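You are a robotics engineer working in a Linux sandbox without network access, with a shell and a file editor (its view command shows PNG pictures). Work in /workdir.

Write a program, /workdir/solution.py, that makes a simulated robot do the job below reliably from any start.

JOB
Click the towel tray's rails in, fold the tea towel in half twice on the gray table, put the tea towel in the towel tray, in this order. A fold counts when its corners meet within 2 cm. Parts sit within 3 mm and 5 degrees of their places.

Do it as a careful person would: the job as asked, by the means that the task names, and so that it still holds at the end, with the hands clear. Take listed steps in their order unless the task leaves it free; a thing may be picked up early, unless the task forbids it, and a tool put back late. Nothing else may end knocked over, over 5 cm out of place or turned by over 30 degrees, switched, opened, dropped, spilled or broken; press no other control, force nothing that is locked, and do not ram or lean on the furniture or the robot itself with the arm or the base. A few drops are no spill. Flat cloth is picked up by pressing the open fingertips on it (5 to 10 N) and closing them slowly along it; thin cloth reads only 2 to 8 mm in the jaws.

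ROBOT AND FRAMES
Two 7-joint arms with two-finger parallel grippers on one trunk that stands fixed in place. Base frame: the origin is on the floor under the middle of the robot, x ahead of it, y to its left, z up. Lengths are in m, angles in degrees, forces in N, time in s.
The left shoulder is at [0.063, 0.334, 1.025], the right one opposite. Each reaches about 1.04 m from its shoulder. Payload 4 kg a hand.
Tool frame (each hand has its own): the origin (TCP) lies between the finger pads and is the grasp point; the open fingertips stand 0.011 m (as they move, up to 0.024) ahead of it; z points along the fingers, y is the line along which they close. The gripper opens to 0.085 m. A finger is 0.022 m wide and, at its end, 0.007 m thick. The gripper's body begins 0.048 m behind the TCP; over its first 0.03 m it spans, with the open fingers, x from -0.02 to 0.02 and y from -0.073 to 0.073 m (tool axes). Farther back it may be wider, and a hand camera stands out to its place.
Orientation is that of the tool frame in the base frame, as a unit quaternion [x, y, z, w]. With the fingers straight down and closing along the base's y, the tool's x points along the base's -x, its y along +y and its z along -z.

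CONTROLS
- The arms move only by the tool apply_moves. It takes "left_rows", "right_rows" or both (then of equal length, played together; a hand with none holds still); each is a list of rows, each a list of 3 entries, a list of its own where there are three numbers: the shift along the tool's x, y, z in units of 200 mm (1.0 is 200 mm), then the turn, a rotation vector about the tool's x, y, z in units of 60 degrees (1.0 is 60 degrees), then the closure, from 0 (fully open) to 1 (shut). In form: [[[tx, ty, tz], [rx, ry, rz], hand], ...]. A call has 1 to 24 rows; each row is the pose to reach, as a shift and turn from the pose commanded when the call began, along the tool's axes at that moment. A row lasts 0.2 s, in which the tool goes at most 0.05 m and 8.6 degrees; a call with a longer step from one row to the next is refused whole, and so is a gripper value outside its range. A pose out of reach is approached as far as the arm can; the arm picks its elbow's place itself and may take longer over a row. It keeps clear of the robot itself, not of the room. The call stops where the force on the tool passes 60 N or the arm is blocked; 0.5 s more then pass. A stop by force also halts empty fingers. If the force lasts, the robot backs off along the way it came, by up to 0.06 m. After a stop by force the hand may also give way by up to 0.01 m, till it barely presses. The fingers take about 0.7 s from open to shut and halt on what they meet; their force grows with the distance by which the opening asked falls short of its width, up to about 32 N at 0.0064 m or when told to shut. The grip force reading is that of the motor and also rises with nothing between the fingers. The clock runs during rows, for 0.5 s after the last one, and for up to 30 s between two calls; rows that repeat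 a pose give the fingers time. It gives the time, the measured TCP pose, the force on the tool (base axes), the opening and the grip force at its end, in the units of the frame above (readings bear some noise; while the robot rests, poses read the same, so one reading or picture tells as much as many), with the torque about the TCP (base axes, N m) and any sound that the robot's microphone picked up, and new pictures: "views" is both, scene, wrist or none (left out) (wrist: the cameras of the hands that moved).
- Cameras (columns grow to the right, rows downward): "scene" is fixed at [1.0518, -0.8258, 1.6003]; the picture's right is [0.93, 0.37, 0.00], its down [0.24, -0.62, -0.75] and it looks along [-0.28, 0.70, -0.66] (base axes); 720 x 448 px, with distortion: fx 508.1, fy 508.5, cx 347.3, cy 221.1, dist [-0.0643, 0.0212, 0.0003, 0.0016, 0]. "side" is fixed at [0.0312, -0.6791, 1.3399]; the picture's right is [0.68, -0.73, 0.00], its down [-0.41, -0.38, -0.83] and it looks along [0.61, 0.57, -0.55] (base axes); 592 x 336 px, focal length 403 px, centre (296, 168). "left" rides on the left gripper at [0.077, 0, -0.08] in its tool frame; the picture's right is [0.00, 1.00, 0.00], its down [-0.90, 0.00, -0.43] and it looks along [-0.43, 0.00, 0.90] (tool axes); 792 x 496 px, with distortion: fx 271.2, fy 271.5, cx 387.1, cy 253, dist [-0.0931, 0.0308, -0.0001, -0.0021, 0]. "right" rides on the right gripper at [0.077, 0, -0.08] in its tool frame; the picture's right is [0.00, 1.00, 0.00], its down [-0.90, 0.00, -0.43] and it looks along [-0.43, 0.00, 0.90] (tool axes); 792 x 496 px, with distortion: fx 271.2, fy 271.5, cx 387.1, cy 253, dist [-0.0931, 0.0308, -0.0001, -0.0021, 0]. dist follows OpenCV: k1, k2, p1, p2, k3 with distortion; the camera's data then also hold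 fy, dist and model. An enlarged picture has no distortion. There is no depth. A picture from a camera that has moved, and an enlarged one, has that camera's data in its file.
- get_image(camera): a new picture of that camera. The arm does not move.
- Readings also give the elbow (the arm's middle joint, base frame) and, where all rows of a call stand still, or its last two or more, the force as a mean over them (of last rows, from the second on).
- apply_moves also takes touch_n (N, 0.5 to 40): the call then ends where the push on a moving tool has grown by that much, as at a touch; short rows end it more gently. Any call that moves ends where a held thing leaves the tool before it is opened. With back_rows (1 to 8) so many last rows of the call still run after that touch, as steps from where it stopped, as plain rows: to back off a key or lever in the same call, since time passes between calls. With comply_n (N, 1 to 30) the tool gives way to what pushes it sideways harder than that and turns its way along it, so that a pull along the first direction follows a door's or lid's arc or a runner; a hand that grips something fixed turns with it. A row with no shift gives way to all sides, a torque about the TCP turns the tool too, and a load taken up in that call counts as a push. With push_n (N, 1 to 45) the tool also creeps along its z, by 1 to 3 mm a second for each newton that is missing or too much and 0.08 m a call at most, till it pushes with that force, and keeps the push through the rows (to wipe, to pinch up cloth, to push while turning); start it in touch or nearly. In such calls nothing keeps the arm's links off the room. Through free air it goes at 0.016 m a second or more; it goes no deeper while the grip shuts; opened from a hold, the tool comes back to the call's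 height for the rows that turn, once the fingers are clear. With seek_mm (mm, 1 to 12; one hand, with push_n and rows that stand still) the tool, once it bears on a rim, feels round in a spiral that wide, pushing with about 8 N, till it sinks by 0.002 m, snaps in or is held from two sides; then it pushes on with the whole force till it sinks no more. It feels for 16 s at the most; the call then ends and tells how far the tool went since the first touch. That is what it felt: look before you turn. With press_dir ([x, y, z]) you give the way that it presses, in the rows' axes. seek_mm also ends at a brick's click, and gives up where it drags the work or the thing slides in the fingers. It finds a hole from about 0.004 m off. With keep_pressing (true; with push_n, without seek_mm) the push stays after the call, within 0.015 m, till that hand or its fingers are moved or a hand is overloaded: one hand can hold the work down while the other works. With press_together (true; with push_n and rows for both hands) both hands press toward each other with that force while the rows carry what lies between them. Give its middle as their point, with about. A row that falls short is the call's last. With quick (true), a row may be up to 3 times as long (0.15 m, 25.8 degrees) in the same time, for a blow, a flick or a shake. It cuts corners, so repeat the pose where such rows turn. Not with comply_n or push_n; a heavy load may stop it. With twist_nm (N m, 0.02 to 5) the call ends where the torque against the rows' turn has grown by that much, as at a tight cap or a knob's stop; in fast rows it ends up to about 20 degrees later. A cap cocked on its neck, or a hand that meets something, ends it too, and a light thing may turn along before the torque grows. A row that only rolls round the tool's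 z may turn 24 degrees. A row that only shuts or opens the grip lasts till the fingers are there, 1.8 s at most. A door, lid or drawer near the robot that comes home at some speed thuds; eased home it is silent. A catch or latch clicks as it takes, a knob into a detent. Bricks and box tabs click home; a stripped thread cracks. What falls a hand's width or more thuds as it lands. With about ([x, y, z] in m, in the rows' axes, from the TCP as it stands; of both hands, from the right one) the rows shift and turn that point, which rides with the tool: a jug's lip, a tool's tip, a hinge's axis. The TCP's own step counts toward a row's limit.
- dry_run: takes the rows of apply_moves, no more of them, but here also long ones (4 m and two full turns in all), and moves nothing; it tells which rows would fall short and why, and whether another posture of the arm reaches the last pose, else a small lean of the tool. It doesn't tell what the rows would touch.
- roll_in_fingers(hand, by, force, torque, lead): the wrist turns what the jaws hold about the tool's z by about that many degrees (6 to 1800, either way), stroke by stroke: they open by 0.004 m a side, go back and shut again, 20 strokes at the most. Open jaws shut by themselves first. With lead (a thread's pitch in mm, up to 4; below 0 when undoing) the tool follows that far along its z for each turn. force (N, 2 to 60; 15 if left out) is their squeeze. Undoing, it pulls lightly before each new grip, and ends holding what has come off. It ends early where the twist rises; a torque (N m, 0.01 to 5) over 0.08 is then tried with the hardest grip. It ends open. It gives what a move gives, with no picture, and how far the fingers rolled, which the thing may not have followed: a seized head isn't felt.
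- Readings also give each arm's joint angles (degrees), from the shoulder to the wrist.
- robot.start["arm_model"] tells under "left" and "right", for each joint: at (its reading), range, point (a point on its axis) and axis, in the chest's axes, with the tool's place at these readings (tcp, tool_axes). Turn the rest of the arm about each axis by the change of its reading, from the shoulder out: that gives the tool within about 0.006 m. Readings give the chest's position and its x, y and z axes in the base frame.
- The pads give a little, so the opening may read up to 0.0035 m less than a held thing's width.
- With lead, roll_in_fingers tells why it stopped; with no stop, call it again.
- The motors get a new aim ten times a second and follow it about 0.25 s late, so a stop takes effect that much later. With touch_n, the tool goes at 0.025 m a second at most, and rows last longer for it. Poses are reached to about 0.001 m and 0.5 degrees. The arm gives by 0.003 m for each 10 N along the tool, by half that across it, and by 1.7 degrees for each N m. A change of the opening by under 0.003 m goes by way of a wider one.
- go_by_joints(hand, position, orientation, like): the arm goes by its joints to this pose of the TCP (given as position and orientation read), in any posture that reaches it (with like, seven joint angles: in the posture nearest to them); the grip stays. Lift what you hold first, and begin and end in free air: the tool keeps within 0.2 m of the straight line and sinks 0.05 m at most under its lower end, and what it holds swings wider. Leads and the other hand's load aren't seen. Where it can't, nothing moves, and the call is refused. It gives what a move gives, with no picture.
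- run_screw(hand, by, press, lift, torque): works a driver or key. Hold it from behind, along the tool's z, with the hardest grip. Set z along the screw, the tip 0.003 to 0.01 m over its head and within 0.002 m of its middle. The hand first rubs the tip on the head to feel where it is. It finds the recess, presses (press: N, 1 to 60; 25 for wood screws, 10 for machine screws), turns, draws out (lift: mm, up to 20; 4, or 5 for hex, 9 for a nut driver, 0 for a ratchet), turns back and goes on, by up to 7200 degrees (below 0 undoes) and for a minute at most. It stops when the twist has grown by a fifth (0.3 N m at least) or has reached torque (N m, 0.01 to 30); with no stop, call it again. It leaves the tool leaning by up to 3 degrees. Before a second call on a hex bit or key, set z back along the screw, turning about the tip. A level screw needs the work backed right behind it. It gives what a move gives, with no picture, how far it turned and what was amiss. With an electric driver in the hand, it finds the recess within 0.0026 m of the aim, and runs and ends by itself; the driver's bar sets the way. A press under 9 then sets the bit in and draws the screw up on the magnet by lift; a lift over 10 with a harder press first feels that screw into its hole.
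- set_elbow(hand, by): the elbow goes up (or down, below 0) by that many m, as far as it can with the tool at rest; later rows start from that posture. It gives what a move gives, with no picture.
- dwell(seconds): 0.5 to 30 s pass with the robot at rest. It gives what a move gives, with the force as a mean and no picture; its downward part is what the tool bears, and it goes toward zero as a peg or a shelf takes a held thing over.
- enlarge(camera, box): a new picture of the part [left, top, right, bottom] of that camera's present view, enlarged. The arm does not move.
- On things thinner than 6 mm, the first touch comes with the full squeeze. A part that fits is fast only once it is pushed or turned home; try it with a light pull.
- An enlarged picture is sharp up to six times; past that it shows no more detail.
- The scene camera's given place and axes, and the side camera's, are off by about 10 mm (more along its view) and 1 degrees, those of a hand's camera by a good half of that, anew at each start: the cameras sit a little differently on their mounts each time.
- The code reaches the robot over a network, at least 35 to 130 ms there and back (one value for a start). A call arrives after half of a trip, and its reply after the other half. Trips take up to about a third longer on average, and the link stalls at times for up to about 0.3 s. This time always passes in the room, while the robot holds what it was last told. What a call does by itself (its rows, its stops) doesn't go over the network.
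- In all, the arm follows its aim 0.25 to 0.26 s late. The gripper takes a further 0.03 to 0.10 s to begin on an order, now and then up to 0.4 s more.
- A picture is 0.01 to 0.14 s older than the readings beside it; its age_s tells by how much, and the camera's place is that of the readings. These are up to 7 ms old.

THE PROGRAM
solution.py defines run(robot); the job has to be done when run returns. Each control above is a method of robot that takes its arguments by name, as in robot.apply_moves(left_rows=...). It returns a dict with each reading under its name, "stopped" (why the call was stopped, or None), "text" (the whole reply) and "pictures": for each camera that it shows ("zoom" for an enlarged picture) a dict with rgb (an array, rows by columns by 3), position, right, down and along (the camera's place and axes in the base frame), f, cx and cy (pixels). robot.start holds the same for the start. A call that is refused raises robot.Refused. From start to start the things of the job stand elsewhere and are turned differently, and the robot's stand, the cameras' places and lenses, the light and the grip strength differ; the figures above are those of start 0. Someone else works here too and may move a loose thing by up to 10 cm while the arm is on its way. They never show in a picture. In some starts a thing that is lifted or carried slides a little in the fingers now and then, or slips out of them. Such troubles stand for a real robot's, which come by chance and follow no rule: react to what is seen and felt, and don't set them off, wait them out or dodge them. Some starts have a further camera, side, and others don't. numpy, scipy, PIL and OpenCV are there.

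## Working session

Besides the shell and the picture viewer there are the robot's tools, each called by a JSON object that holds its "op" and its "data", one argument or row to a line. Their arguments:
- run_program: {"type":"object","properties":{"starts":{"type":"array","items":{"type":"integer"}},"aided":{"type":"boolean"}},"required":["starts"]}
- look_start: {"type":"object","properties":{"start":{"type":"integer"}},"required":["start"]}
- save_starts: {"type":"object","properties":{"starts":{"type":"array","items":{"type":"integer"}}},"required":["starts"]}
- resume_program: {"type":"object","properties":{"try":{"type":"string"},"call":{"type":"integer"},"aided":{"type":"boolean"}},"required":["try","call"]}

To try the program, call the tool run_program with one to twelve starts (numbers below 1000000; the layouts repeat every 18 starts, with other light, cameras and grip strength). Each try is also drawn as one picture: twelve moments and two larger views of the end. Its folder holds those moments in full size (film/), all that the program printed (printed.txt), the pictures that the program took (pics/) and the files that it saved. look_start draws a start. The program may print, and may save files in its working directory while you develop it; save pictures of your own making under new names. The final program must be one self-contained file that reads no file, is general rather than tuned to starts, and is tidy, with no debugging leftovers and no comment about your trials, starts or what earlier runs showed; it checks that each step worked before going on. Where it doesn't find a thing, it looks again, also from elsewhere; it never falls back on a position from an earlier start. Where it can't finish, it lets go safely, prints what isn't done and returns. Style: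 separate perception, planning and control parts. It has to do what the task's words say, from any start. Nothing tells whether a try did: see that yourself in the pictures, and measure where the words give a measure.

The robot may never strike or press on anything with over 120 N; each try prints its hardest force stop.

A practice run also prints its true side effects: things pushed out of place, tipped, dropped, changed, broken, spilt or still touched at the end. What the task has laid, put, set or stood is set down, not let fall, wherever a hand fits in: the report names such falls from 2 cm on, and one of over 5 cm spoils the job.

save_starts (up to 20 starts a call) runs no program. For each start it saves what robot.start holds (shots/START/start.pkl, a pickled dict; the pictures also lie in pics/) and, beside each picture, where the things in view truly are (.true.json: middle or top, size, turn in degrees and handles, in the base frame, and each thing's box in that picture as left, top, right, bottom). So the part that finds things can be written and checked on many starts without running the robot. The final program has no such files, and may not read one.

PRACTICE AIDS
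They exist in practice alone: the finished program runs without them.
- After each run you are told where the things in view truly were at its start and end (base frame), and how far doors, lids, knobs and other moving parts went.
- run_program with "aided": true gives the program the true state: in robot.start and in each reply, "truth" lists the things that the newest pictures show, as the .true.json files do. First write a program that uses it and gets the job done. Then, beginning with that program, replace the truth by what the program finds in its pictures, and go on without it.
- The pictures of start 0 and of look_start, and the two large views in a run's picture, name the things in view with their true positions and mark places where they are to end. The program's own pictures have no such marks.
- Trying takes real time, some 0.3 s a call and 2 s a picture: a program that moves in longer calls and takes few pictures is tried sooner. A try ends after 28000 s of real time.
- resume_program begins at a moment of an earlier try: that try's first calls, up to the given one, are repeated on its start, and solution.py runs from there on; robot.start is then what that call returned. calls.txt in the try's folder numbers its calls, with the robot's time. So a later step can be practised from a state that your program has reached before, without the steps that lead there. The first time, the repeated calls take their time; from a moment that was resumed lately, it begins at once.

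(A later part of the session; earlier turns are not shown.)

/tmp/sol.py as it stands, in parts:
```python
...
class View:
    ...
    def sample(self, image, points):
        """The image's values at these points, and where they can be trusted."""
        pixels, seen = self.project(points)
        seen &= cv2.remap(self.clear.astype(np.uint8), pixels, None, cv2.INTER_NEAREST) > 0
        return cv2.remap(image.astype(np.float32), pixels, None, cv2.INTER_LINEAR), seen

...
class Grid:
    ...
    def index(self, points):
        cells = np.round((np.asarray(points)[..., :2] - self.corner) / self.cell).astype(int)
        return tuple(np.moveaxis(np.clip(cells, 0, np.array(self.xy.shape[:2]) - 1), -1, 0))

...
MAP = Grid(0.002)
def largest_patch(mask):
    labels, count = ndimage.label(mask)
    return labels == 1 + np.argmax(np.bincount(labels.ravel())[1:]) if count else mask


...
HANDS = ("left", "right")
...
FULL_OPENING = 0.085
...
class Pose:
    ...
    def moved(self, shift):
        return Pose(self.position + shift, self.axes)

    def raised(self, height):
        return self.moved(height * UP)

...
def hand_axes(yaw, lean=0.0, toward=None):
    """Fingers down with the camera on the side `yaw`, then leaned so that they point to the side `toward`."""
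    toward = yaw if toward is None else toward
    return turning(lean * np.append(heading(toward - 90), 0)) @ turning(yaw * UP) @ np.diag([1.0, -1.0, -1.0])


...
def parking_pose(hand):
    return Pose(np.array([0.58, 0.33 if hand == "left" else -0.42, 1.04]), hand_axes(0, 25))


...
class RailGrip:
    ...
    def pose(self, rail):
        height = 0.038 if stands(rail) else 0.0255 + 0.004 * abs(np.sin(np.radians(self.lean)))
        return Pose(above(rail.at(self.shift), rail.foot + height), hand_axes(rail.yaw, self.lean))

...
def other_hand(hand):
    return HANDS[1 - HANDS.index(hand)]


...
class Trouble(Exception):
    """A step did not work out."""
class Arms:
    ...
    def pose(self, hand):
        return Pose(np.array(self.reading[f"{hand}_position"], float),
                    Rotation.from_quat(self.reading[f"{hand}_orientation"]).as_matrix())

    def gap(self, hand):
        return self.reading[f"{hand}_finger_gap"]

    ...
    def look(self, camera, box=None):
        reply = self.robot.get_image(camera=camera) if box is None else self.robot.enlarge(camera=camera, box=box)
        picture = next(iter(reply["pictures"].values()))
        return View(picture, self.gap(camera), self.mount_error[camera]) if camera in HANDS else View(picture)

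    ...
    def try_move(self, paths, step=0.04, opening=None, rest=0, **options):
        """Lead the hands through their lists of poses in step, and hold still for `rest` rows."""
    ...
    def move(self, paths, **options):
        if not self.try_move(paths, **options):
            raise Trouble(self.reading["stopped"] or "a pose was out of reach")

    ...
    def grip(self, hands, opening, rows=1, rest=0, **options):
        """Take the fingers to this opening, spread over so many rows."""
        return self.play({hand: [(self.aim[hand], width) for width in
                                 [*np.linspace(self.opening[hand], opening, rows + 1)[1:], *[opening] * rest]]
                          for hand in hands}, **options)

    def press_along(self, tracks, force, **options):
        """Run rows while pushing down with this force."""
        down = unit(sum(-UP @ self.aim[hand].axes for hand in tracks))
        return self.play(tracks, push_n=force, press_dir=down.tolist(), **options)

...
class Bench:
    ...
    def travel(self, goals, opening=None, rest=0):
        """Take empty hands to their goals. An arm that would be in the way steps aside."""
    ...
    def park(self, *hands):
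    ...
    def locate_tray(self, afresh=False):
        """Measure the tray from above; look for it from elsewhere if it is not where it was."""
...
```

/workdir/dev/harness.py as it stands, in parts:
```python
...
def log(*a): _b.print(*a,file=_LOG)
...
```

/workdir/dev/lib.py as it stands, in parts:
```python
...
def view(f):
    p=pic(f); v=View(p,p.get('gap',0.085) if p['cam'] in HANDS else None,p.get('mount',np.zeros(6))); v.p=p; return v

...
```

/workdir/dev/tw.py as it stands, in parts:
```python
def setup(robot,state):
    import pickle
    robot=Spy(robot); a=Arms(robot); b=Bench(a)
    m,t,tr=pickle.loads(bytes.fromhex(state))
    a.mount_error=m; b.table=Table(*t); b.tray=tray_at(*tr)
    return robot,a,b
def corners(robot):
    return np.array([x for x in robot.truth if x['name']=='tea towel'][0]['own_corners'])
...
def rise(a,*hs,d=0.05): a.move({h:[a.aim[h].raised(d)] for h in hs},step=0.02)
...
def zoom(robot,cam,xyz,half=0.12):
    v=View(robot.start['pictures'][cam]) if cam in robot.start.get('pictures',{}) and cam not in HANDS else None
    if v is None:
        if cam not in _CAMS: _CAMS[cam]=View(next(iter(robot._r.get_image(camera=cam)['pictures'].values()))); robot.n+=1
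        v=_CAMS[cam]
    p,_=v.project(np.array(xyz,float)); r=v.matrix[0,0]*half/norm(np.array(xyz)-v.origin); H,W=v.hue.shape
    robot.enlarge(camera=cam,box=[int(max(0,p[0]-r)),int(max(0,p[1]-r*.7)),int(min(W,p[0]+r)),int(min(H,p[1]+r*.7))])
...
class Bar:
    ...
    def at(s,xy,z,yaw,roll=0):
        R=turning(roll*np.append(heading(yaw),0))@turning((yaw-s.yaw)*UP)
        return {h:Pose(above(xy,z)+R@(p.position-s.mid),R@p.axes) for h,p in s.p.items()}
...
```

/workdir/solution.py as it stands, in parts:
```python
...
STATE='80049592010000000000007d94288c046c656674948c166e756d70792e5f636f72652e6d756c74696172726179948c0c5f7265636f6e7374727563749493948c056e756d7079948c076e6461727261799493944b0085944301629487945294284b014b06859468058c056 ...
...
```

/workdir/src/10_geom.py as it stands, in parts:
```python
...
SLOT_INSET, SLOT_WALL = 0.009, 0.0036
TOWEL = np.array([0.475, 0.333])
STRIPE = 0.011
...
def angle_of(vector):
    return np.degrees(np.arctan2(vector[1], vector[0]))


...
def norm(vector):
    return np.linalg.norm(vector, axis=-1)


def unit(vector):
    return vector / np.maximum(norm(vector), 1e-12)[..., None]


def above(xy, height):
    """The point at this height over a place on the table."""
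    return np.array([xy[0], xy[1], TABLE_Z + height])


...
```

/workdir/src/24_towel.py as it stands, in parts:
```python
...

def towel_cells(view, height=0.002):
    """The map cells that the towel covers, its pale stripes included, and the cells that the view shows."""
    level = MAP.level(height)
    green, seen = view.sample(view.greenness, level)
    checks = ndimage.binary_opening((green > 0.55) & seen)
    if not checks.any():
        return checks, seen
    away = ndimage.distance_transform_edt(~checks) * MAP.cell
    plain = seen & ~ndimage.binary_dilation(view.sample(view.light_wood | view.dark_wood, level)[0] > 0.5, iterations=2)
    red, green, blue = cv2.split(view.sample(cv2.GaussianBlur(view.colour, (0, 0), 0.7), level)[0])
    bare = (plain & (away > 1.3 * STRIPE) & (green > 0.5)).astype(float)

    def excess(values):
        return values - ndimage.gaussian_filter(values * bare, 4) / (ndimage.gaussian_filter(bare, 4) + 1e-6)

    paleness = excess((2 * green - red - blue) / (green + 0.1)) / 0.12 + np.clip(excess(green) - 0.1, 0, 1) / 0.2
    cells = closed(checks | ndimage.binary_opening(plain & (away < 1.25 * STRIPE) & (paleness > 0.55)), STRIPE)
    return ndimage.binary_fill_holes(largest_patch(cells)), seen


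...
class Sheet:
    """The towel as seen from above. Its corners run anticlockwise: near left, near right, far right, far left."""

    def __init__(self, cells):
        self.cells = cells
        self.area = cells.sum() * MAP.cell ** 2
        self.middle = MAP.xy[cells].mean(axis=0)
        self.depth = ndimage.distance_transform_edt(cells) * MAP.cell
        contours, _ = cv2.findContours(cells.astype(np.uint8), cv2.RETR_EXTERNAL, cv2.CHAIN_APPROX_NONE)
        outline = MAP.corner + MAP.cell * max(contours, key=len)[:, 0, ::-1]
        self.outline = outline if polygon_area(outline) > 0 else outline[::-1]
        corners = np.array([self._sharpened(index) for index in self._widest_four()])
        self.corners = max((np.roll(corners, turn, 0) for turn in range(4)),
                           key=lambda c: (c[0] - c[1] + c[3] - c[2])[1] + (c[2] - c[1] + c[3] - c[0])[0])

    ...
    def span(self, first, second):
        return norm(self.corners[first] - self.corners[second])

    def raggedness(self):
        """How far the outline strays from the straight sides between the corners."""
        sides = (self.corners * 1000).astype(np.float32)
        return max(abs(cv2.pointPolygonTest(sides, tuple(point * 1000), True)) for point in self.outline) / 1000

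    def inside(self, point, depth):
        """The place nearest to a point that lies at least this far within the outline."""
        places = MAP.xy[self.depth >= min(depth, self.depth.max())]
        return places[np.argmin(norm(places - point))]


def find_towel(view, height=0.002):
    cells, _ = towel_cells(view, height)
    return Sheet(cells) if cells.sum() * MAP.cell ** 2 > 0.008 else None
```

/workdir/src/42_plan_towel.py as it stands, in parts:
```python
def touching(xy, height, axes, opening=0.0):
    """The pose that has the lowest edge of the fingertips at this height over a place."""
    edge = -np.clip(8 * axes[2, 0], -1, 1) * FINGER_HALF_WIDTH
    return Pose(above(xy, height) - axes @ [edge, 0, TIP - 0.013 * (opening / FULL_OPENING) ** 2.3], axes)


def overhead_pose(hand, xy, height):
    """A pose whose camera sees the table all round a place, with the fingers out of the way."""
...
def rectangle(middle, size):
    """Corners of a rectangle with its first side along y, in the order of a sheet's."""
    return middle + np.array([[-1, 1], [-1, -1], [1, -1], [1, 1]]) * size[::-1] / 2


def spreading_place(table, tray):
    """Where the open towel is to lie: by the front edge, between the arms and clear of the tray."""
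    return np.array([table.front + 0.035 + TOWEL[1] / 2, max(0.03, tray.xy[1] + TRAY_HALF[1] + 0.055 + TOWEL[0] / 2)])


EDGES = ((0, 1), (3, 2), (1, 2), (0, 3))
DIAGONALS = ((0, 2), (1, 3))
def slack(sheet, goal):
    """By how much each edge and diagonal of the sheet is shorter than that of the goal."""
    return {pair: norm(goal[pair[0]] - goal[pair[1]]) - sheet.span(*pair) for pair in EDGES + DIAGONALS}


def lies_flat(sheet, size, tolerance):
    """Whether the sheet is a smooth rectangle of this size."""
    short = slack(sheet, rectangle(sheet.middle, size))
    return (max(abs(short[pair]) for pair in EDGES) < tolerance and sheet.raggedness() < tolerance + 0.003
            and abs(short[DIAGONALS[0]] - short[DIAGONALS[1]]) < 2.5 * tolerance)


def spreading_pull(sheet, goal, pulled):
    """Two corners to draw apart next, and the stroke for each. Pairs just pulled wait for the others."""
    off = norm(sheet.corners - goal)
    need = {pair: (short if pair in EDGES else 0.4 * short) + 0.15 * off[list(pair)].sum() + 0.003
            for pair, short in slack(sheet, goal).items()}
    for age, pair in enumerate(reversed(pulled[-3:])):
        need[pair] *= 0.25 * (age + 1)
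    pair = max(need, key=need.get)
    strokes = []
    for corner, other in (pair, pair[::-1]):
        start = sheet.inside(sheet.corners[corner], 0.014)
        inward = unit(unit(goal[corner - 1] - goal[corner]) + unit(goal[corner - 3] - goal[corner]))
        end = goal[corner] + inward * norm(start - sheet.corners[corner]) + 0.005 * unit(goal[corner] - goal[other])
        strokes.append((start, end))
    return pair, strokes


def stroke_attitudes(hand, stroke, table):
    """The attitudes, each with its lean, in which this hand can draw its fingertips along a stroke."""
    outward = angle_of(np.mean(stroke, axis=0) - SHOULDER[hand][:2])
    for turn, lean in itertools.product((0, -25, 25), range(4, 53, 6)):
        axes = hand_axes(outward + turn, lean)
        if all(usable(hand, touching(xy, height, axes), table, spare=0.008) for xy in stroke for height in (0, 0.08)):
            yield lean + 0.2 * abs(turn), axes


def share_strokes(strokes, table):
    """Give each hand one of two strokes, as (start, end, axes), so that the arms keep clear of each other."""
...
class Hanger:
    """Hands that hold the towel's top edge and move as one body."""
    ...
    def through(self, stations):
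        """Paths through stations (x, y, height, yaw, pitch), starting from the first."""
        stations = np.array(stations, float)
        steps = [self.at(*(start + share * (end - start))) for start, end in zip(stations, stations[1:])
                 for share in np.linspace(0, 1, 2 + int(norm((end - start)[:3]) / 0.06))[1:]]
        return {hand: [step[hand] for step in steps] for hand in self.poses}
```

View /workdir/v/m.png

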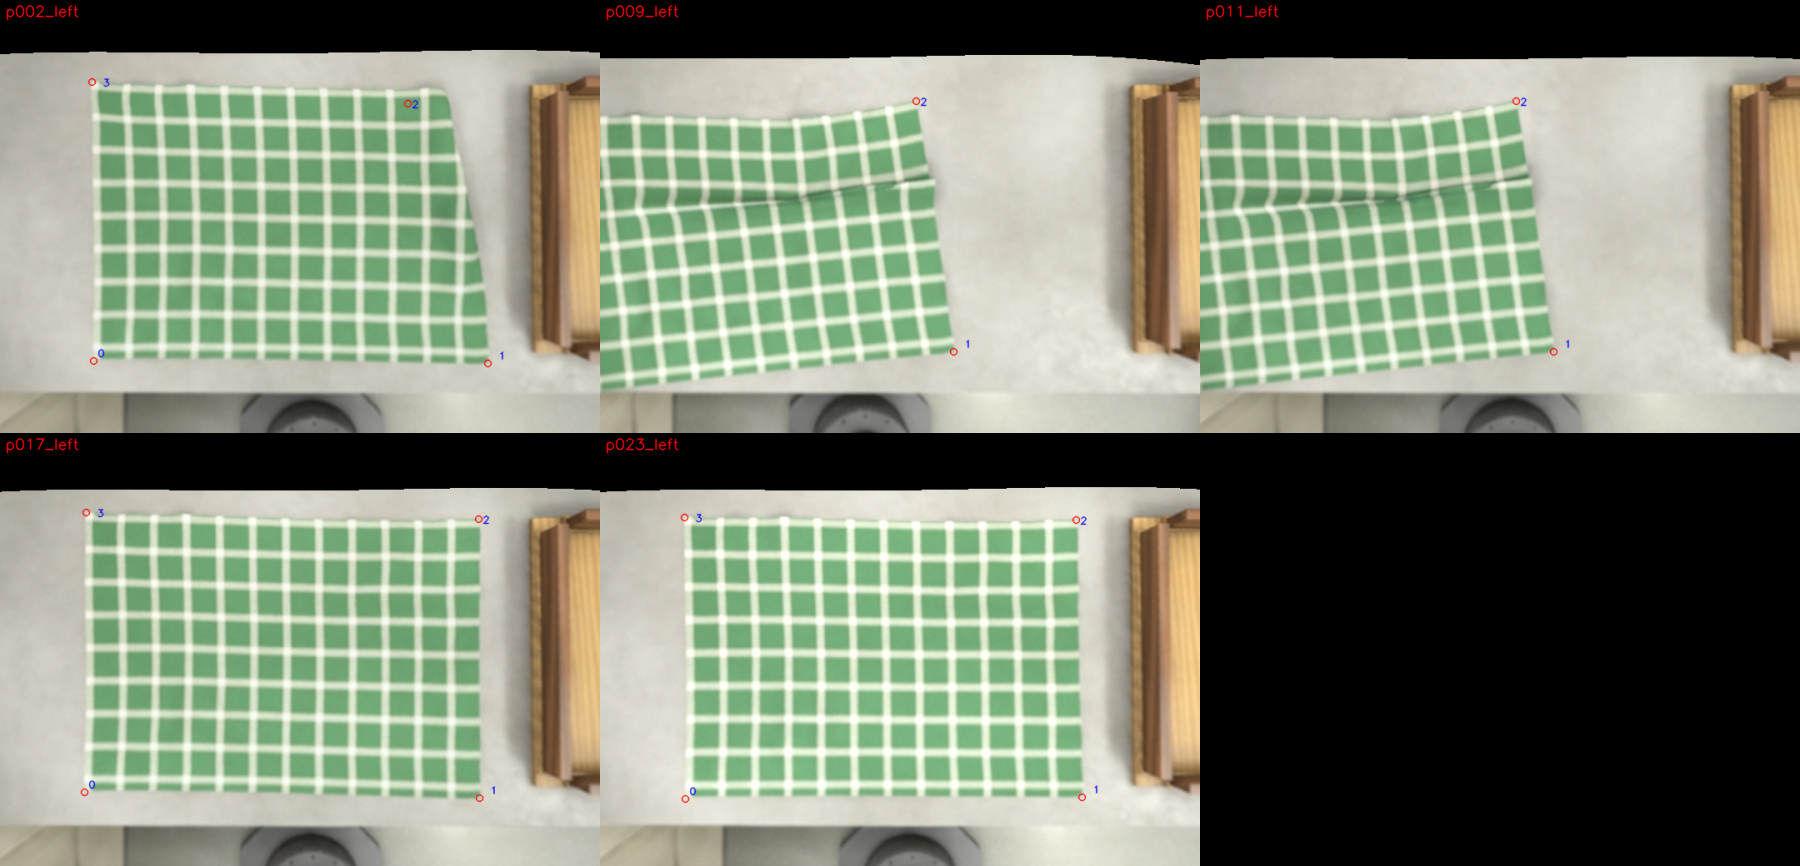

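```bash
cd /workdir && python - <<'E'
import re
p='src/10_geom.py'; s=open(p).read(); s=s.replace("TOWEL = np.array([0.475, 0.333])","TOWEL = np.array([0.476, 0.336])"); open(p,'w').write(s)

p='src/24_towel.py'; s=open(p).read()
s=s.replace('''def towel_cells(view, height=0.002):
    """The map cells that the towel covers, its pale stripes included, and the cells that the view shows."""
    level = MAP.level(height)
    green, seen = view.sample(view.greenness, level)
    checks = ndimage.binary_opening((green > 0.55) & seen)
    if not checks.any():
        return checks, seen
''','''def green_cells(view, height):
    """The map cells that show the towel's green checks, and all that the view shows."""
    green, seen = view.sample(view.greenness, MAP.level(height))
    return ndimage.binary_opening((green > 0.55) & seen), seen


def towel_cells(view, height):
    """The map cells that the towel covers, its pale stripes included."""
    level = MAP.level(height)
    checks, seen = green_cells(view, height)
    if not checks.any():
        return checks
''').replace("return ndimage.binary_fill_holes(largest_patch(cells)), seen","return ndimage.binary_fill_holes(largest_patch(cells))")
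s=s.replace('''    def __init__(self, cells):
        self.cells = cells
''','''    def __init__(self, cells, checks):
        self.cells, self.checks = cells, checks
''')
s=s[:s.index("def find_towel")].rstrip('\n')+'''

    def matches(self, view):
        """Whether a close view shows the checks where they were."""
        checks, seen = green_cells(view, 0.002)
        near = seen & (norm(MAP.xy - view.origin[:2]) < 0.12) & ndimage.maximum_filter(self.cells | checks, 9)
        log('match',near.sum(),np.mean((checks == self.checks)[near]))
        return near.any() and np.mean((checks == self.checks)[near]) > 0.6


def find_towel(view, height=0.002):
    cells = towel_cells(view, height)
    return Sheet(cells, green_cells(view, height)[0]) if cells.sum() * MAP.cell ** 2 > 0.008 else None
'''
open(p,'w').write(s)

p='src/42_plan_towel.py'; s=open(p).read()
a=s.index("def spreading_pull"); b=s.index("def stroke_attitudes")
s=s[:a]+'''class Spreading:
    """Chooses the pairs of strokes, each (start, end), that smooth the towel out onto a goal."""

    def __init__(self, goal):
        self.goal = goal
        self.pulled, self.stretched, self.swept = [], set(), []

    def done(self, sheet):
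        tolerance = np.interp(len(self.pulled), [8, 16], [0.008, 0.014])
        return lies_flat(sheet, TOWEL, tolerance) and norm(sheet.corners - self.goal).max() < 0.03

    def next_strokes(self, sheet):
        """The strokes for the two hands, and how far they go in a row. Pairs just pulled wait for the others."""
        short, off = slack(sheet, self.goal), norm(sheet.corners - self.goal)
        need = {pair: short[pair] * (1 if pair in EDGES else 0.4) + 0.15 * off[list(pair)].sum() + 0.003 for pair in short}
        shortest = max(EDGES, key=short.get)
        if shortest in self.stretched and short[shortest] > 0.014:
            return self._sweep(sheet, shortest), 0.035
        for age, pair in enumerate(reversed(self.pulled[-3:])):
            need[pair] = need.get(pair, 0) * 0.25 * (age + 1)
        return self._pull(sheet, max(short, key=need.get)), 0.012

    def _pull(self, sheet, pair):
        """Draw two corners apart, a little beyond their goals."""
        goal, strokes = self.goal, []
        nearly_open = sheet.area > 0.85 * TOWEL.prod()
        self.pulled.append(pair)
        if nearly_open:
            self.stretched.add(pair)
        for corner, other in (pair, pair[::-1]):
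            start = sheet.inside(sheet.corners[corner], 0.016 if sheet.area > 0.4 * TOWEL.prod() else 0.012)
            inward = unit(unit(goal[corner - 1] - goal[corner]) + unit(goal[corner - 3] - goal[corner]))
            end = goal[corner] + inward * norm(start - sheet.corners[corner]) + 0.004 * unit(goal[corner] - goal[other])
            strokes.append((start, end))
        return strokes

    def _sweep(self, sheet, shortest):
        """An edge that stays short has an end tucked under. Drawing the cloth briskly away from that end unrolls it."""
        sides = [pair for pair in EDGES if len({*pair, *shortest}) == 3]
        pair = min(sides, key=lambda pair: (self.swept.count(pair), -norm((sheet.corners - self.goal)[list(pair)]).max()))
        self.swept.append(pair)
        self.pulled += [None] * 3
        self.stretched.clear()
        first, second = sheet.corners[list(pair)]
        inward = sheet.middle - (first + second) / 2
        starts = [corner + 0.05 * unit(other - corner) + 0.1 * unit(inward) for corner, other in ((first, second), (second, first))]
        return [(start, start + 0.8 * inward) for start in starts]


'''+s[b:]
s=s.replace("np.interp(len(self.pulled), [8, 16]","np.interp(len(self.pulled), [12, 24]")
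open(p,'w').write(s)
E
cat > src/74_towel.py <<'E'


class TowelFolding:
    """Spreads the towel, folds it twice and lays it in the tray.

    A fold is made by lifting the towel along the fold's line, so that its halves hang together,
    and laying it down again. The corners are never gripped, so they stay flat.
    """

    ATTEMPTS = 8
    STROKES = 20
    SIZES = (TOWEL, TOWEL * [1, 0.5], TOWEL[::-1] / 2)
    OVERHANG = 0.032
    EMPTY_GAP = 0.0012

    def __init__(self, bench):
        self.bench, self.arms = bench, bench.arms
        self.folds = 0

    def run(self):
        sheet = self._spread()
        self._fold_lengthwise(sheet)
        sheet = self._look(np.array([0.62, sheet.middle[1]]), 0.33)
        self._fold_across(sheet)
        sheet = self._look(np.array([0.65, 0.12]), 0.28)
        self._put_in_tray(sheet)
        self.bench.locate_tray()

    def _look(self, xy, height, hand="left"):
        self.bench.travel({hand: overhead_pose(hand, xy, height), other_hand(hand): parking_pose(other_hand(hand))},
                          opening=FULL_OPENING, rest=3)
        sheet = find_towel(self.arms.look(hand))
        if sheet is None:
            raise Trouble("the towel was not found")
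        log('sheet',sheet.corners.round(3).tolist(),np.array([sheet.span(*p) for p in EDGES+DIAGONALS]).round(3),'rag %.3f'%sheet.raggedness())
        return sheet

    def _spread(self):
        place = spreading_place(self.bench.table, self.bench.tray)
        spreading = Spreading(rectangle(place, TOWEL))
        for _ in range(self.STROKES):
            sheet = self._look(place + [0.01, 0], 0.43)
            if spreading.done(sheet):
                return sheet
            strokes, step = spreading.next_strokes(sheet)
            plan = share_strokes(strokes, self.bench.table)
            log('pull',spreading.pulled[-1] or ('sweep',spreading.swept[-1]),bool(plan))
            if plan:
                self._draw(plan, step)
        raise Trouble("the towel would not lie flat")

    def _come_down(self, places, opening, height=0.007):
        """Bring the fingertips to just over their places, given as (xy, axes)."""
        poses = {hand: touching(xy, height, axes, opening) for hand, (xy, axes) in places.items()}
        self.bench.travel({hand: pose.raised(0.055) for hand, pose in poses.items()}, opening=opening)
        self.arms.move({hand: [pose.raised(0.006), pose] for hand, pose in poses.items()}, step=0.013)

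    def _draw(self, plan, step=0.01, opening=0.0):
        """Press the fingertips on the cloth and draw it along the table."""
        arms = self.arms
        self._come_down({hand: (start, axes) for hand, (start, _, axes) in plan.items()}, opening)
        rows = min(18, 1 + int(max(norm(end - start) for start, end, _ in plan.values()) / step))
        shares = [*np.zeros(5), *np.linspace(0, 1, rows + 1)]
        arms.press_along({hand: [(arms.aim[hand].moved(share * np.append(end - start, 0)), opening) for share in shares]
                          for hand, (start, end, _) in plan.items()}, 5.5)
        arms.rise(plan)

    def _pinch(self, sheet, places, opening, layers):
        """Gather a pleat of all layers between the fingers of both hands."""
        arms = self.arms
        self._come_down(places, opening)
        if not all(sheet.matches(arms.look(hand)) for hand in places):
            raise Trouble("the towel has moved")
        widths = [*[opening] * 5, *np.linspace(opening, 0, 10), 0, 0]
        arms.press_along({hand: [(arms.aim[hand], width) for width in widths] for hand in places}, 6)
        if min(arms.gap(hand) for hand in places) < 0.0018 * layers - 0.0006:
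            raise Trouble("the fingers did not get hold of the towel")
        left, right = (places[hand][0] for hand in HANDS)
        ease = 0.0015 * np.append(unit(left - right), 0)
        poses = {"left": arms.pose("left").moved(-ease), "right": arms.pose("right").moved(ease)}
        return Hanger(poses, above((left + right) / 2, 0.002), angle_of(left - right))

    def _lay_down(self, hanger, drop, tail, direction):
        """Lift the towel, carry it to `tail` and lay it out along x, so gently that its lower edge trails."""
        arms, (x, y) = self.arms, tail
        hang = (x, y, drop + 0.015, 90, 0)
        arms.move(hanger.through([(*hanger.middle[:2], 0.002, hanger.yaw, 0),
                                  (*hanger.middle[:2], drop + 0.025, hanger.yaw, 0), hang]), step=0.022, rest=3)
        arms.move(hanger.through([hang, (x + 0.075 * direction, y, drop - 0.022, 90, 0),
                                  (x + (drop + 0.05) * direction, y, 0.008, 90, 0)]), step=0.015)
        self._release(HANDS)

    def _release(self, hands):
        self.arms.grip(hands, 0.028, rows=4)
        self.arms.rise(hands)

    def _fold_lengthwise(self, sheet):
        left, right = (sheet.corners[[0, 3]].mean(axis=0), sheet.corners[[1, 2]].mean(axis=0))
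        line = unit(left - right)
        hanger = self._pinch(sheet, {"left": (left - 0.014 * line, hand_axes(angle_of(-line))),
                                     "right": (right + 0.014 * line, hand_axes(angle_of(line)))}, 0.045, layers=1)
        self._lay_down(hanger, TOWEL[1] / 2 - 0.013, (self.bench.table.front, sheet.middle[1]), 1)

    def _fold_across(self, sheet):
        near, far = (sheet.inside(sheet.corners[list(pair)].mean(axis=0), 0.002) for pair in EDGES[:2])
        line = unit(far - near)
        hanger = self._pinch(sheet, {"left": (far - 0.014 * line, hand_axes(angle_of(line))),
                                     "right": (near + 0.005 * line, hand_axes(angle_of(line), 36))}, 0.06, layers=2)
        self._lay_down(hanger, TOWEL[0] / 2 - 0.015, (self.bench.table.front + 0.335, 0.12), -1)

    def _put_in_tray(self, sheet):
        arms, bench = self.arms, self.bench
        edge = sheet.corners[:2].mean(axis=0)
        start = edge + 0.06 * unit(sheet.middle - edge)
        bench.park("left")
        self._draw({"right": (start, np.array([bench.table.front - self.OVERHANG + 0.06, 0.05]), hand_axes(0, 10))}, opening=0.06)
        bench.locate_tray()
        sheet = self._look(np.array([0.58, 0.05]), 0.28, "right")
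        x, y = bench.table.front - 0.018, sheet.corners[:2, 1].mean() - 0.006
        axes = hand_axes(90)
        hanger = Hanger({"right": Pose(above((x, y), 0.013), axes)}, above((x, y), 0), 90)
        bench.travel(hanger.at(x + 0.04, y, 0.12, 90, 15), opening=0.05)
        arms.move(hanger.through([(x + 0.04, y, 0.12, 90, 15), (x - 0.028, y, 0.05, 90, 55), (x - 0.023, y, 0.006, 90, 62)]))
        arms.place("right", hanger.at(x - 0.023, y, 0.006, 90, 62)["right"])
        arms.try_move({"right": [hanger.at(x, y, 0.006, 90, 62)["right"]]}, step=0.01, touch_n=5)
        arms.grip(["right"], 0.0, rows=6)
        tray = bench.tray
        yaw = 90 + tray.yaw
        arms.move(hanger.through([(x, y, 0.006, 90, 62), (x + 0.1, y, 0.13, 90, 30), (x + 0.24, y, 0.26, 90, 20),
                                  (*tray.at(0.2, 0.2), 0.3, yaw, 35), (*tray.at(0.2), 0.28, yaw, 35),
                                  (*tray.at(0.2), 0.25, yaw, 35)]), step=0.022, rest=3)
        arms.move(hanger.through([(*tray.at(0.2), 0.25, yaw, 35), (*tray.at(0.09), 0.18, yaw, 30),
                                  (*tray.at(-0.092), 0.032, yaw, 10)]), step=0.015)
        self._release(["right"])
E
sed -i '/^def pulls/,$d' dev/tw.py
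./mkt 010_start6 <<'E'
def run(robot):
    robot,a,b=setup(robot,STATE); TowelFolding(b).run()
E
```

```text
(no output)
```

{"op": "resume_program", "data": {
  "try": "025_start6",
  "call": 288,
  "aided": true
}}

```text
start 6: the program crashed; ended at 795 s after 93 calls; force stops 0; side effects: none; picture: runs/032_start6/film.png
truly, at the start (base frame, m): long rail middle [0.741, 0.465, 0.757], turned -94.0 degrees; long rail middle [0.693, 0.347, 0.757], turned -94.0 degrees; short rail middle [0.657, 0.509, 0.757], turned -177.0 degrees; short rail middle [0.714, -0.13, 0.757], turned 175.0 degrees; tea towel middle [0.745, 0.076, 0.759], its own corners [[0.638, 0.166, 0.741], [0.664, 0.018, 0.741], [0.866, -0.026, 0.741], [0.804, 0.213, 0.741]], 24% lying open; gray table top [0.845, 0.025, 0.74], turned -90.0 degrees; towel tray top [0.71, -0.35, 0.749], turned -90.0 degrees; door lever middle [0.339, 0.622, 1.021], turned to -0.0 degrees (shut 0.0, open 40.0)
truly, at the end (base frame, m): long rail middle [0.707, -0.226, 0.766], turned 91.0 degrees; long rail middle [0.71, -0.476, 0.766], turned 91.0 degrees; short rail middle [0.858, -0.349, 0.766], turned -89.0 degrees; short rail middle [0.558, -0.354, 0.766], turned 91.0 degrees; tea towel middle [0.708, -0.349, 0.754], its own corners [[0.815, -0.369, 0.75], [0.824, -0.429, 0.752], [0.824, -0.43, 0.75], [0.815, -0.432, 0.75]], 25% lying open; gray table top [0.845, 0.025, 0.74], turned -90.0 degrees; towel tray top [0.708, -0.351, 0.749], turned -89.0 degrees; towel tray middle [0.708, -0.351, 0.747], turned -89.0 degrees; door lever middle [0.339, 0.622, 1.021], turned to -0.0 degrees (shut 0.0, open 40.0)
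truly, parts that move: door lever turns from 0 (shut) to 40 (open) degrees: -0 at the start, -0 to -0 on the way, -0 at the end
Traceback (most recent call last):
  File "solution.py", line 1584, in run
    robot,a,b=setup(robot,STATE); TowelFolding(b).run()
                                  ~~~~~~~~~~~~~~~~~~~^^
  File "solution.py", line 1313, in run
    self.bench.locate_tray()
    ~~~~~~~~~~~~~~~~~~~~~~^^
  File "solution.py", line 1069, in locate_tray
    raise Trouble("the tray was not found")
<run_path>.Trouble: the tray was not found
```

```bash
cd /workdir && R=$(ls runs | tail -1) && ./show $R 5 400 && ./lg $R "towel\|sheet\|pull\|match" 170 | head -50
```

```text
2 get_image left towel [[0.537,0.309,0.741],[0.534,-0.166,0.741],[0.846,-0.069,0.741],[0.872,0.311,0.741]] open 0.94 top 0.761 
sheet [[0.537,0.305],[0.532,-0.168],[0.866,-0.118],[0.872,0.312]] [0.473 0.43  0.338 0.335 0.535 0.588] rag 0.009
pull (3,2) True
8 get_image left towel [[0.535,0.309,0.741],[0.538,-0.165,0.741],[0.851,-0.068,0.741],[0.87,0.314,0.741]] open 0.94 top 0.76 
sheet [[0.534,0.304],[0.535,-0.168],[0.87,-0.113],[0.871,0.316]] [0.472 0.429 0.34  0.337 0.536 0.589] rag 0.009
pull ('sweep',(1,2)) True
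15 get_image left towel [[0.531,0.35,0.741],[0.536,0.012,0.741],[0.868,0.019,0.741],[0.867,0.349,0.741]] open 0.69 top 0.773 
sheet [[0.53,0.347],[0.533,0.011],[0.87,0.016],[0.868,0.349]] [0.336 0.334 0.336 0.339 0.474 0.476] rag 0.007
pull (3,2) True
21 get_image left towel [[0.554,0.334,0.741],[0.533,-0.134,0.741],[0.865,-0.158,0.741],[0.89,0.311,0.741]] open 0.98 top 0.751 
sheet [[0.555,0.332],[0.53,-0.136],[0.865,-0.162],[0.891,0.311]] [0.468 0.474 0.337 0.337 0.583 0.575] rag 0.007
pull (0,1) True
27 get_image left towel [[0.533,0.321,0.741],[0.533,-0.157,0.741],[0.869,-0.156,0.741],[0.871,0.314,0.741]] open 0.99 top 0.746 
sheet [[0.534,0.316],[0.531,-0.16],[0.87,-0.16],[0.872,0.314]] [0.476 0.474 0.339 0.338 0.583 0.584] rag 0.007
match 6641 0.9147718717060683
match 6636 0.9635322483423749
39 get_image left towel [[0.547,0.322,0.743],[0.547,-0.155,0.741],[0.55,-0.157,0.741],[0.55,0.319,0.741]] open 0.51 top 0.753 
sheet [[0.547,0.32],[0.543,-0.16],[0.718,-0.157],[0.72,0.32]] [0.481 0.477 0.174 0.174 0.507 0.512] rag 0.009
match 1355 0.9217712177121771
match 5927 0.9259321747933187
52 get_image left towel [[0.754,0.038,0.741],[0.766,0.04,0.744],[0.768,0.043,0.743],[0.764,0.048,0.742]] open 0.26 top 0.764 
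sheet [[0.529,0.211],[0.532,0.037],[0.769,0.035],[0.777,0.214]] [0.174 0.179 0.238 0.248 0.298 0.302] rag 0.005
60 get_image right towel [[0.691,-0.03,0.741],[0.703,-0.029,0.744],[0.705,-0.026,0.743],[0.701,-0.021,0.742]] open 0.26 top 0.761 
sheet [[0.461,0.139],[0.469,-0.036],[0.709,-0.033],[0.711,0.146]] [0.175 0.179 0.24  0.25  0.301 0.303] rag 0.005
78 get_image right towel [[0.815,-0.369,0.75],[0.824,-0.429,0.752],[0.824,-0.43,0.75],[0.815,-0.432,0.75]] open 0.25 top 0.775 
```

View /workdir/v/m.png

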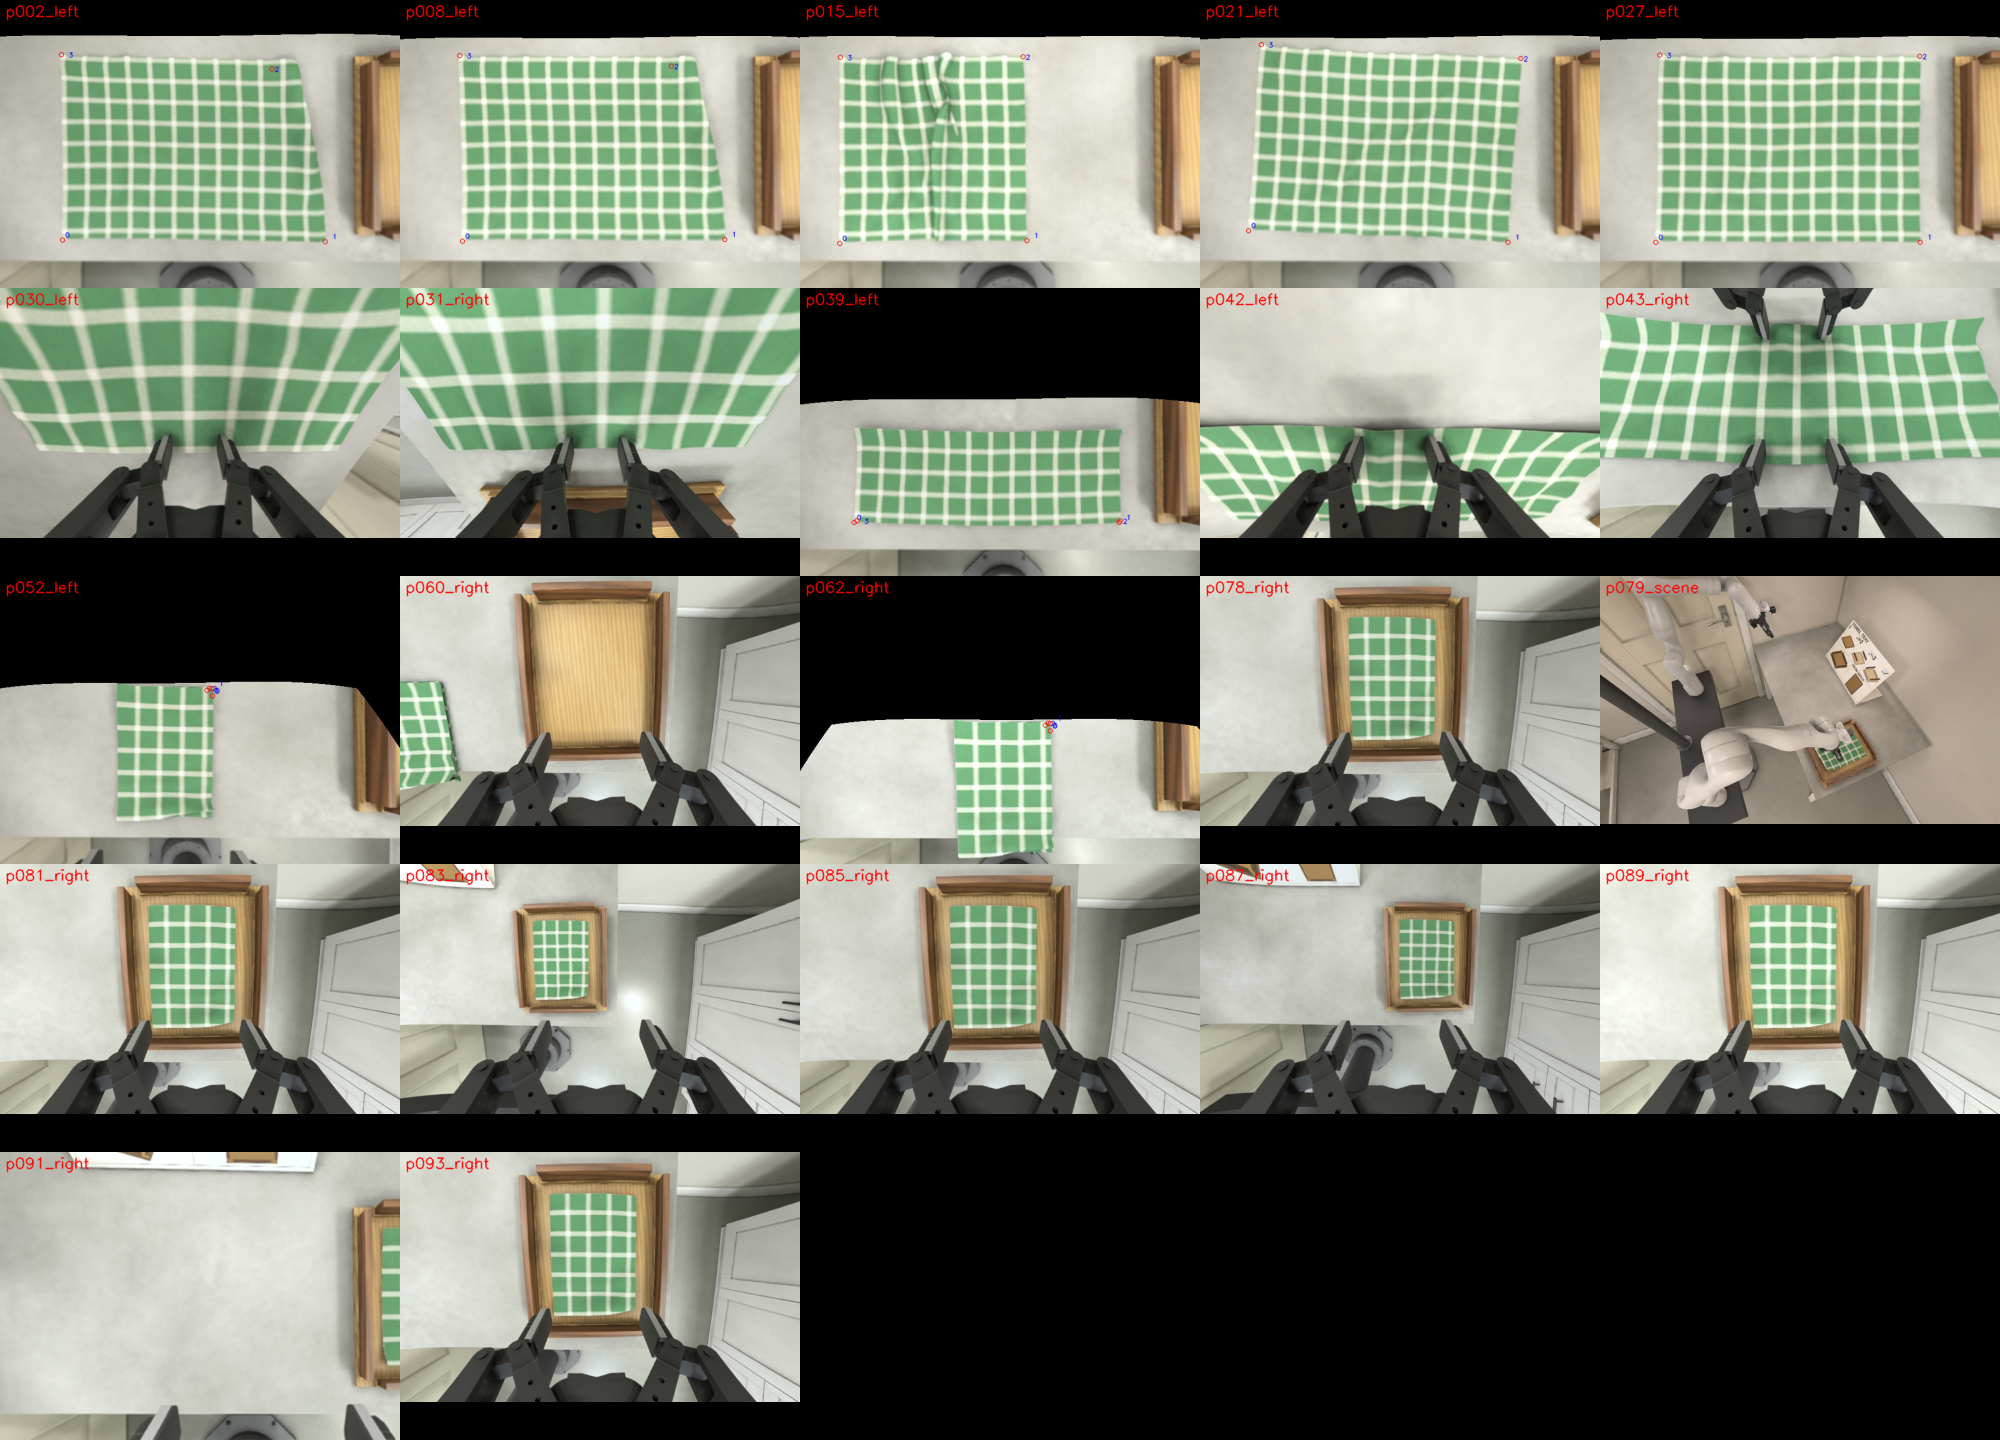

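```bash
cd /workdir && ./mkt 010_start6 <<'E'
def run(robot):
    robot,arms,bench=setup(robot,STATE); self=TowelFolding(bench)
    sheet = self._look(np.array([0.60, 0.05]), 0.30, "right")
    x, y = bench.table.front - 0.018, sheet.corners[:2, 1].mean() - 0.006
    axes = hand_axes(90)
    hanger = Hanger({"right": Pose(above((x, y), 0.013), axes)}, above((x, y), 0), 90)
    bench.travel(hanger.at(x + 0.04, y, 0.12, 90, 15), opening=0.05)
    arms.move(hanger.through([(x + 0.04, y, 0.12, 90, 15), (x - 0.028, y, 0.05, 90, 55), (x - 0.023, y, 0.006, 90, 62)]))
    arms.place("right", hanger.at(x - 0.023, y, 0.006, 90, 62)["right"])
    arms.try_move({"right": [hanger.at(x, y, 0.006, 90, 62)["right"]]}, step=0.01, touch_n=5)
    arms.grip(["right"], 0.0, rows=6)
    tray = bench.tray
    yaw = 90 + tray.yaw
    S=[(x, y, 0.006, 90, 62), (x + 0.1, y, 0.13, 90, 30), (x + 0.24, y, 0.26, 90, 20),(*tray.at(0.2, 0.2), 0.3, yaw, 35), (*tray.at(0.2), 0.28, yaw, 35),(*tray.at(0.2), 0.25, yaw, 35), (*tray.at(0.145), 0.215, yaw, 32),(*tray.at(0.09), 0.18, yaw, 30),(*tray.at(-0.092), 0.032, yaw, 10)]
    for i in range(len(S)-1):
        arms.move(hanger.through(S[i:i+2]),step=0.022 if i<5 else 0.015)
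        zoom(robot,'scene',above(S[i+1][:2],0.1),0.22)
    self._release(['right'])
E
```

```text
(no output)
```

{"op": "resume_program", "data": {
  "try": "032_start6",
  "call": 350,
  "aided": true
}}

```text
start 6: the program ran to its end; ended at 773 s after 28 calls; force stops 0; side effects: none; picture: runs/033_start6/film.png
truly, at the start (base frame, m): long rail middle [0.741, 0.465, 0.757], turned -94.0 degrees; long rail middle [0.693, 0.347, 0.757], turned -94.0 degrees; short rail middle [0.657, 0.509, 0.757], turned -177.0 degrees; short rail middle [0.714, -0.13, 0.757], turned 175.0 degrees; tea towel middle [0.745, 0.076, 0.759], its own corners [[0.638, 0.166, 0.741], [0.664, 0.018, 0.741], [0.866, -0.026, 0.741], [0.804, 0.213, 0.741]], 24% lying open; gray table top [0.845, 0.025, 0.74], turned -90.0 degrees; towel tray top [0.71, -0.35, 0.749], turned -90.0 degrees; door lever middle [0.339, 0.622, 1.021], turned to -0.0 degrees (shut 0.0, open 40.0)
truly, at the end (base frame, m): long rail middle [0.707, -0.226, 0.766], turned 91.0 degrees; long rail middle [0.71, -0.476, 0.766], turned 91.0 degrees; short rail middle [0.858, -0.349, 0.766], turned -89.0 degrees; short rail middle [0.558, -0.354, 0.766], turned 91.0 degrees; tea towel middle [0.705, -0.345, 0.753], its own corners [[0.819, -0.417, 0.75], [0.824, -0.421, 0.754], [0.824, -0.422, 0.752], [0.818, -0.422, 0.751]], 25% lying open; gray table top [0.845, 0.025, 0.74], turned -90.0 degrees; towel tray top [0.708, -0.351, 0.749], turned -89.0 degrees; towel tray middle [0.708, -0.351, 0.747], turned -89.0 degrees; door lever middle [0.339, 0.622, 1.021], turned to -0.0 degrees (shut 0.0, open 40.0)
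truly, parts that move: door lever turns from 0 (shut) to 40 (open) degrees: -0 at the start, -0 to -0 on the way, -0 at the end
```

```bash
cd /workdir && R=$(ls runs | tail -1) && ./show $R 4 480 && ./lg $R "towel\|sheet\|pull\|match" 170 | head -50
```

```text
2 get_image right towel [[0.691,-0.03,0.741],[0.703,-0.029,0.744],[0.705,-0.026,0.743],[0.701,-0.021,0.742]] open 0.26 top 0.761 
sheet [[0.461,0.139],[0.469,-0.035],[0.709,-0.033],[0.709,0.146]] [0.175 0.179 0.24  0.248 0.302 0.301] rag 0.006
12 enlarge scene towel [[0.69,-0.03,0.741],[0.701,-0.028,0.744],[0.705,-0.025,0.743],[0.7,-0.02,0.742]] open 0.16 top 0.885 
14 enlarge scene towel [[0.705,-0.023,0.779],[0.726,-0.028,0.783],[0.726,-0.029,0.78],[0.713,-0.025,0.781]] open 0.05 top 1.017 
16 enlarge scene towel [[0.886,-0.195,0.819],[0.918,-0.211,0.827],[0.916,-0.218,0.822],[0.901,-0.209,0.824]] open 0.07 top 1.055 
18 enlarge scene towel [[0.886,-0.392,0.797],[0.921,-0.41,0.804],[0.92,-0.415,0.801],[0.902,-0.406,0.802]] open 0.07 top 1.036 
20 enlarge scene towel [[0.882,-0.388,0.767],[0.918,-0.409,0.773],[0.916,-0.415,0.77],[0.899,-0.404,0.771]] open 0.06 top 1.005 
22 enlarge scene towel [[0.873,-0.399,0.741],[0.881,-0.416,0.741],[0.879,-0.418,0.744],[0.874,-0.407,0.741]] open 0.08 top 0.972 
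24 enlarge scene towel [[0.87,-0.403,0.741],[0.896,-0.423,0.745],[0.88,-0.419,0.742],[0.874,-0.409,0.741]] open 0.13 top 0.936 
26 enlarge scene towel [[0.819,-0.417,0.75],[0.824,-0.421,0.754],[0.824,-0.422,0.752],[0.818,-0.422,0.751]] open 0.24 top 0.79 
```

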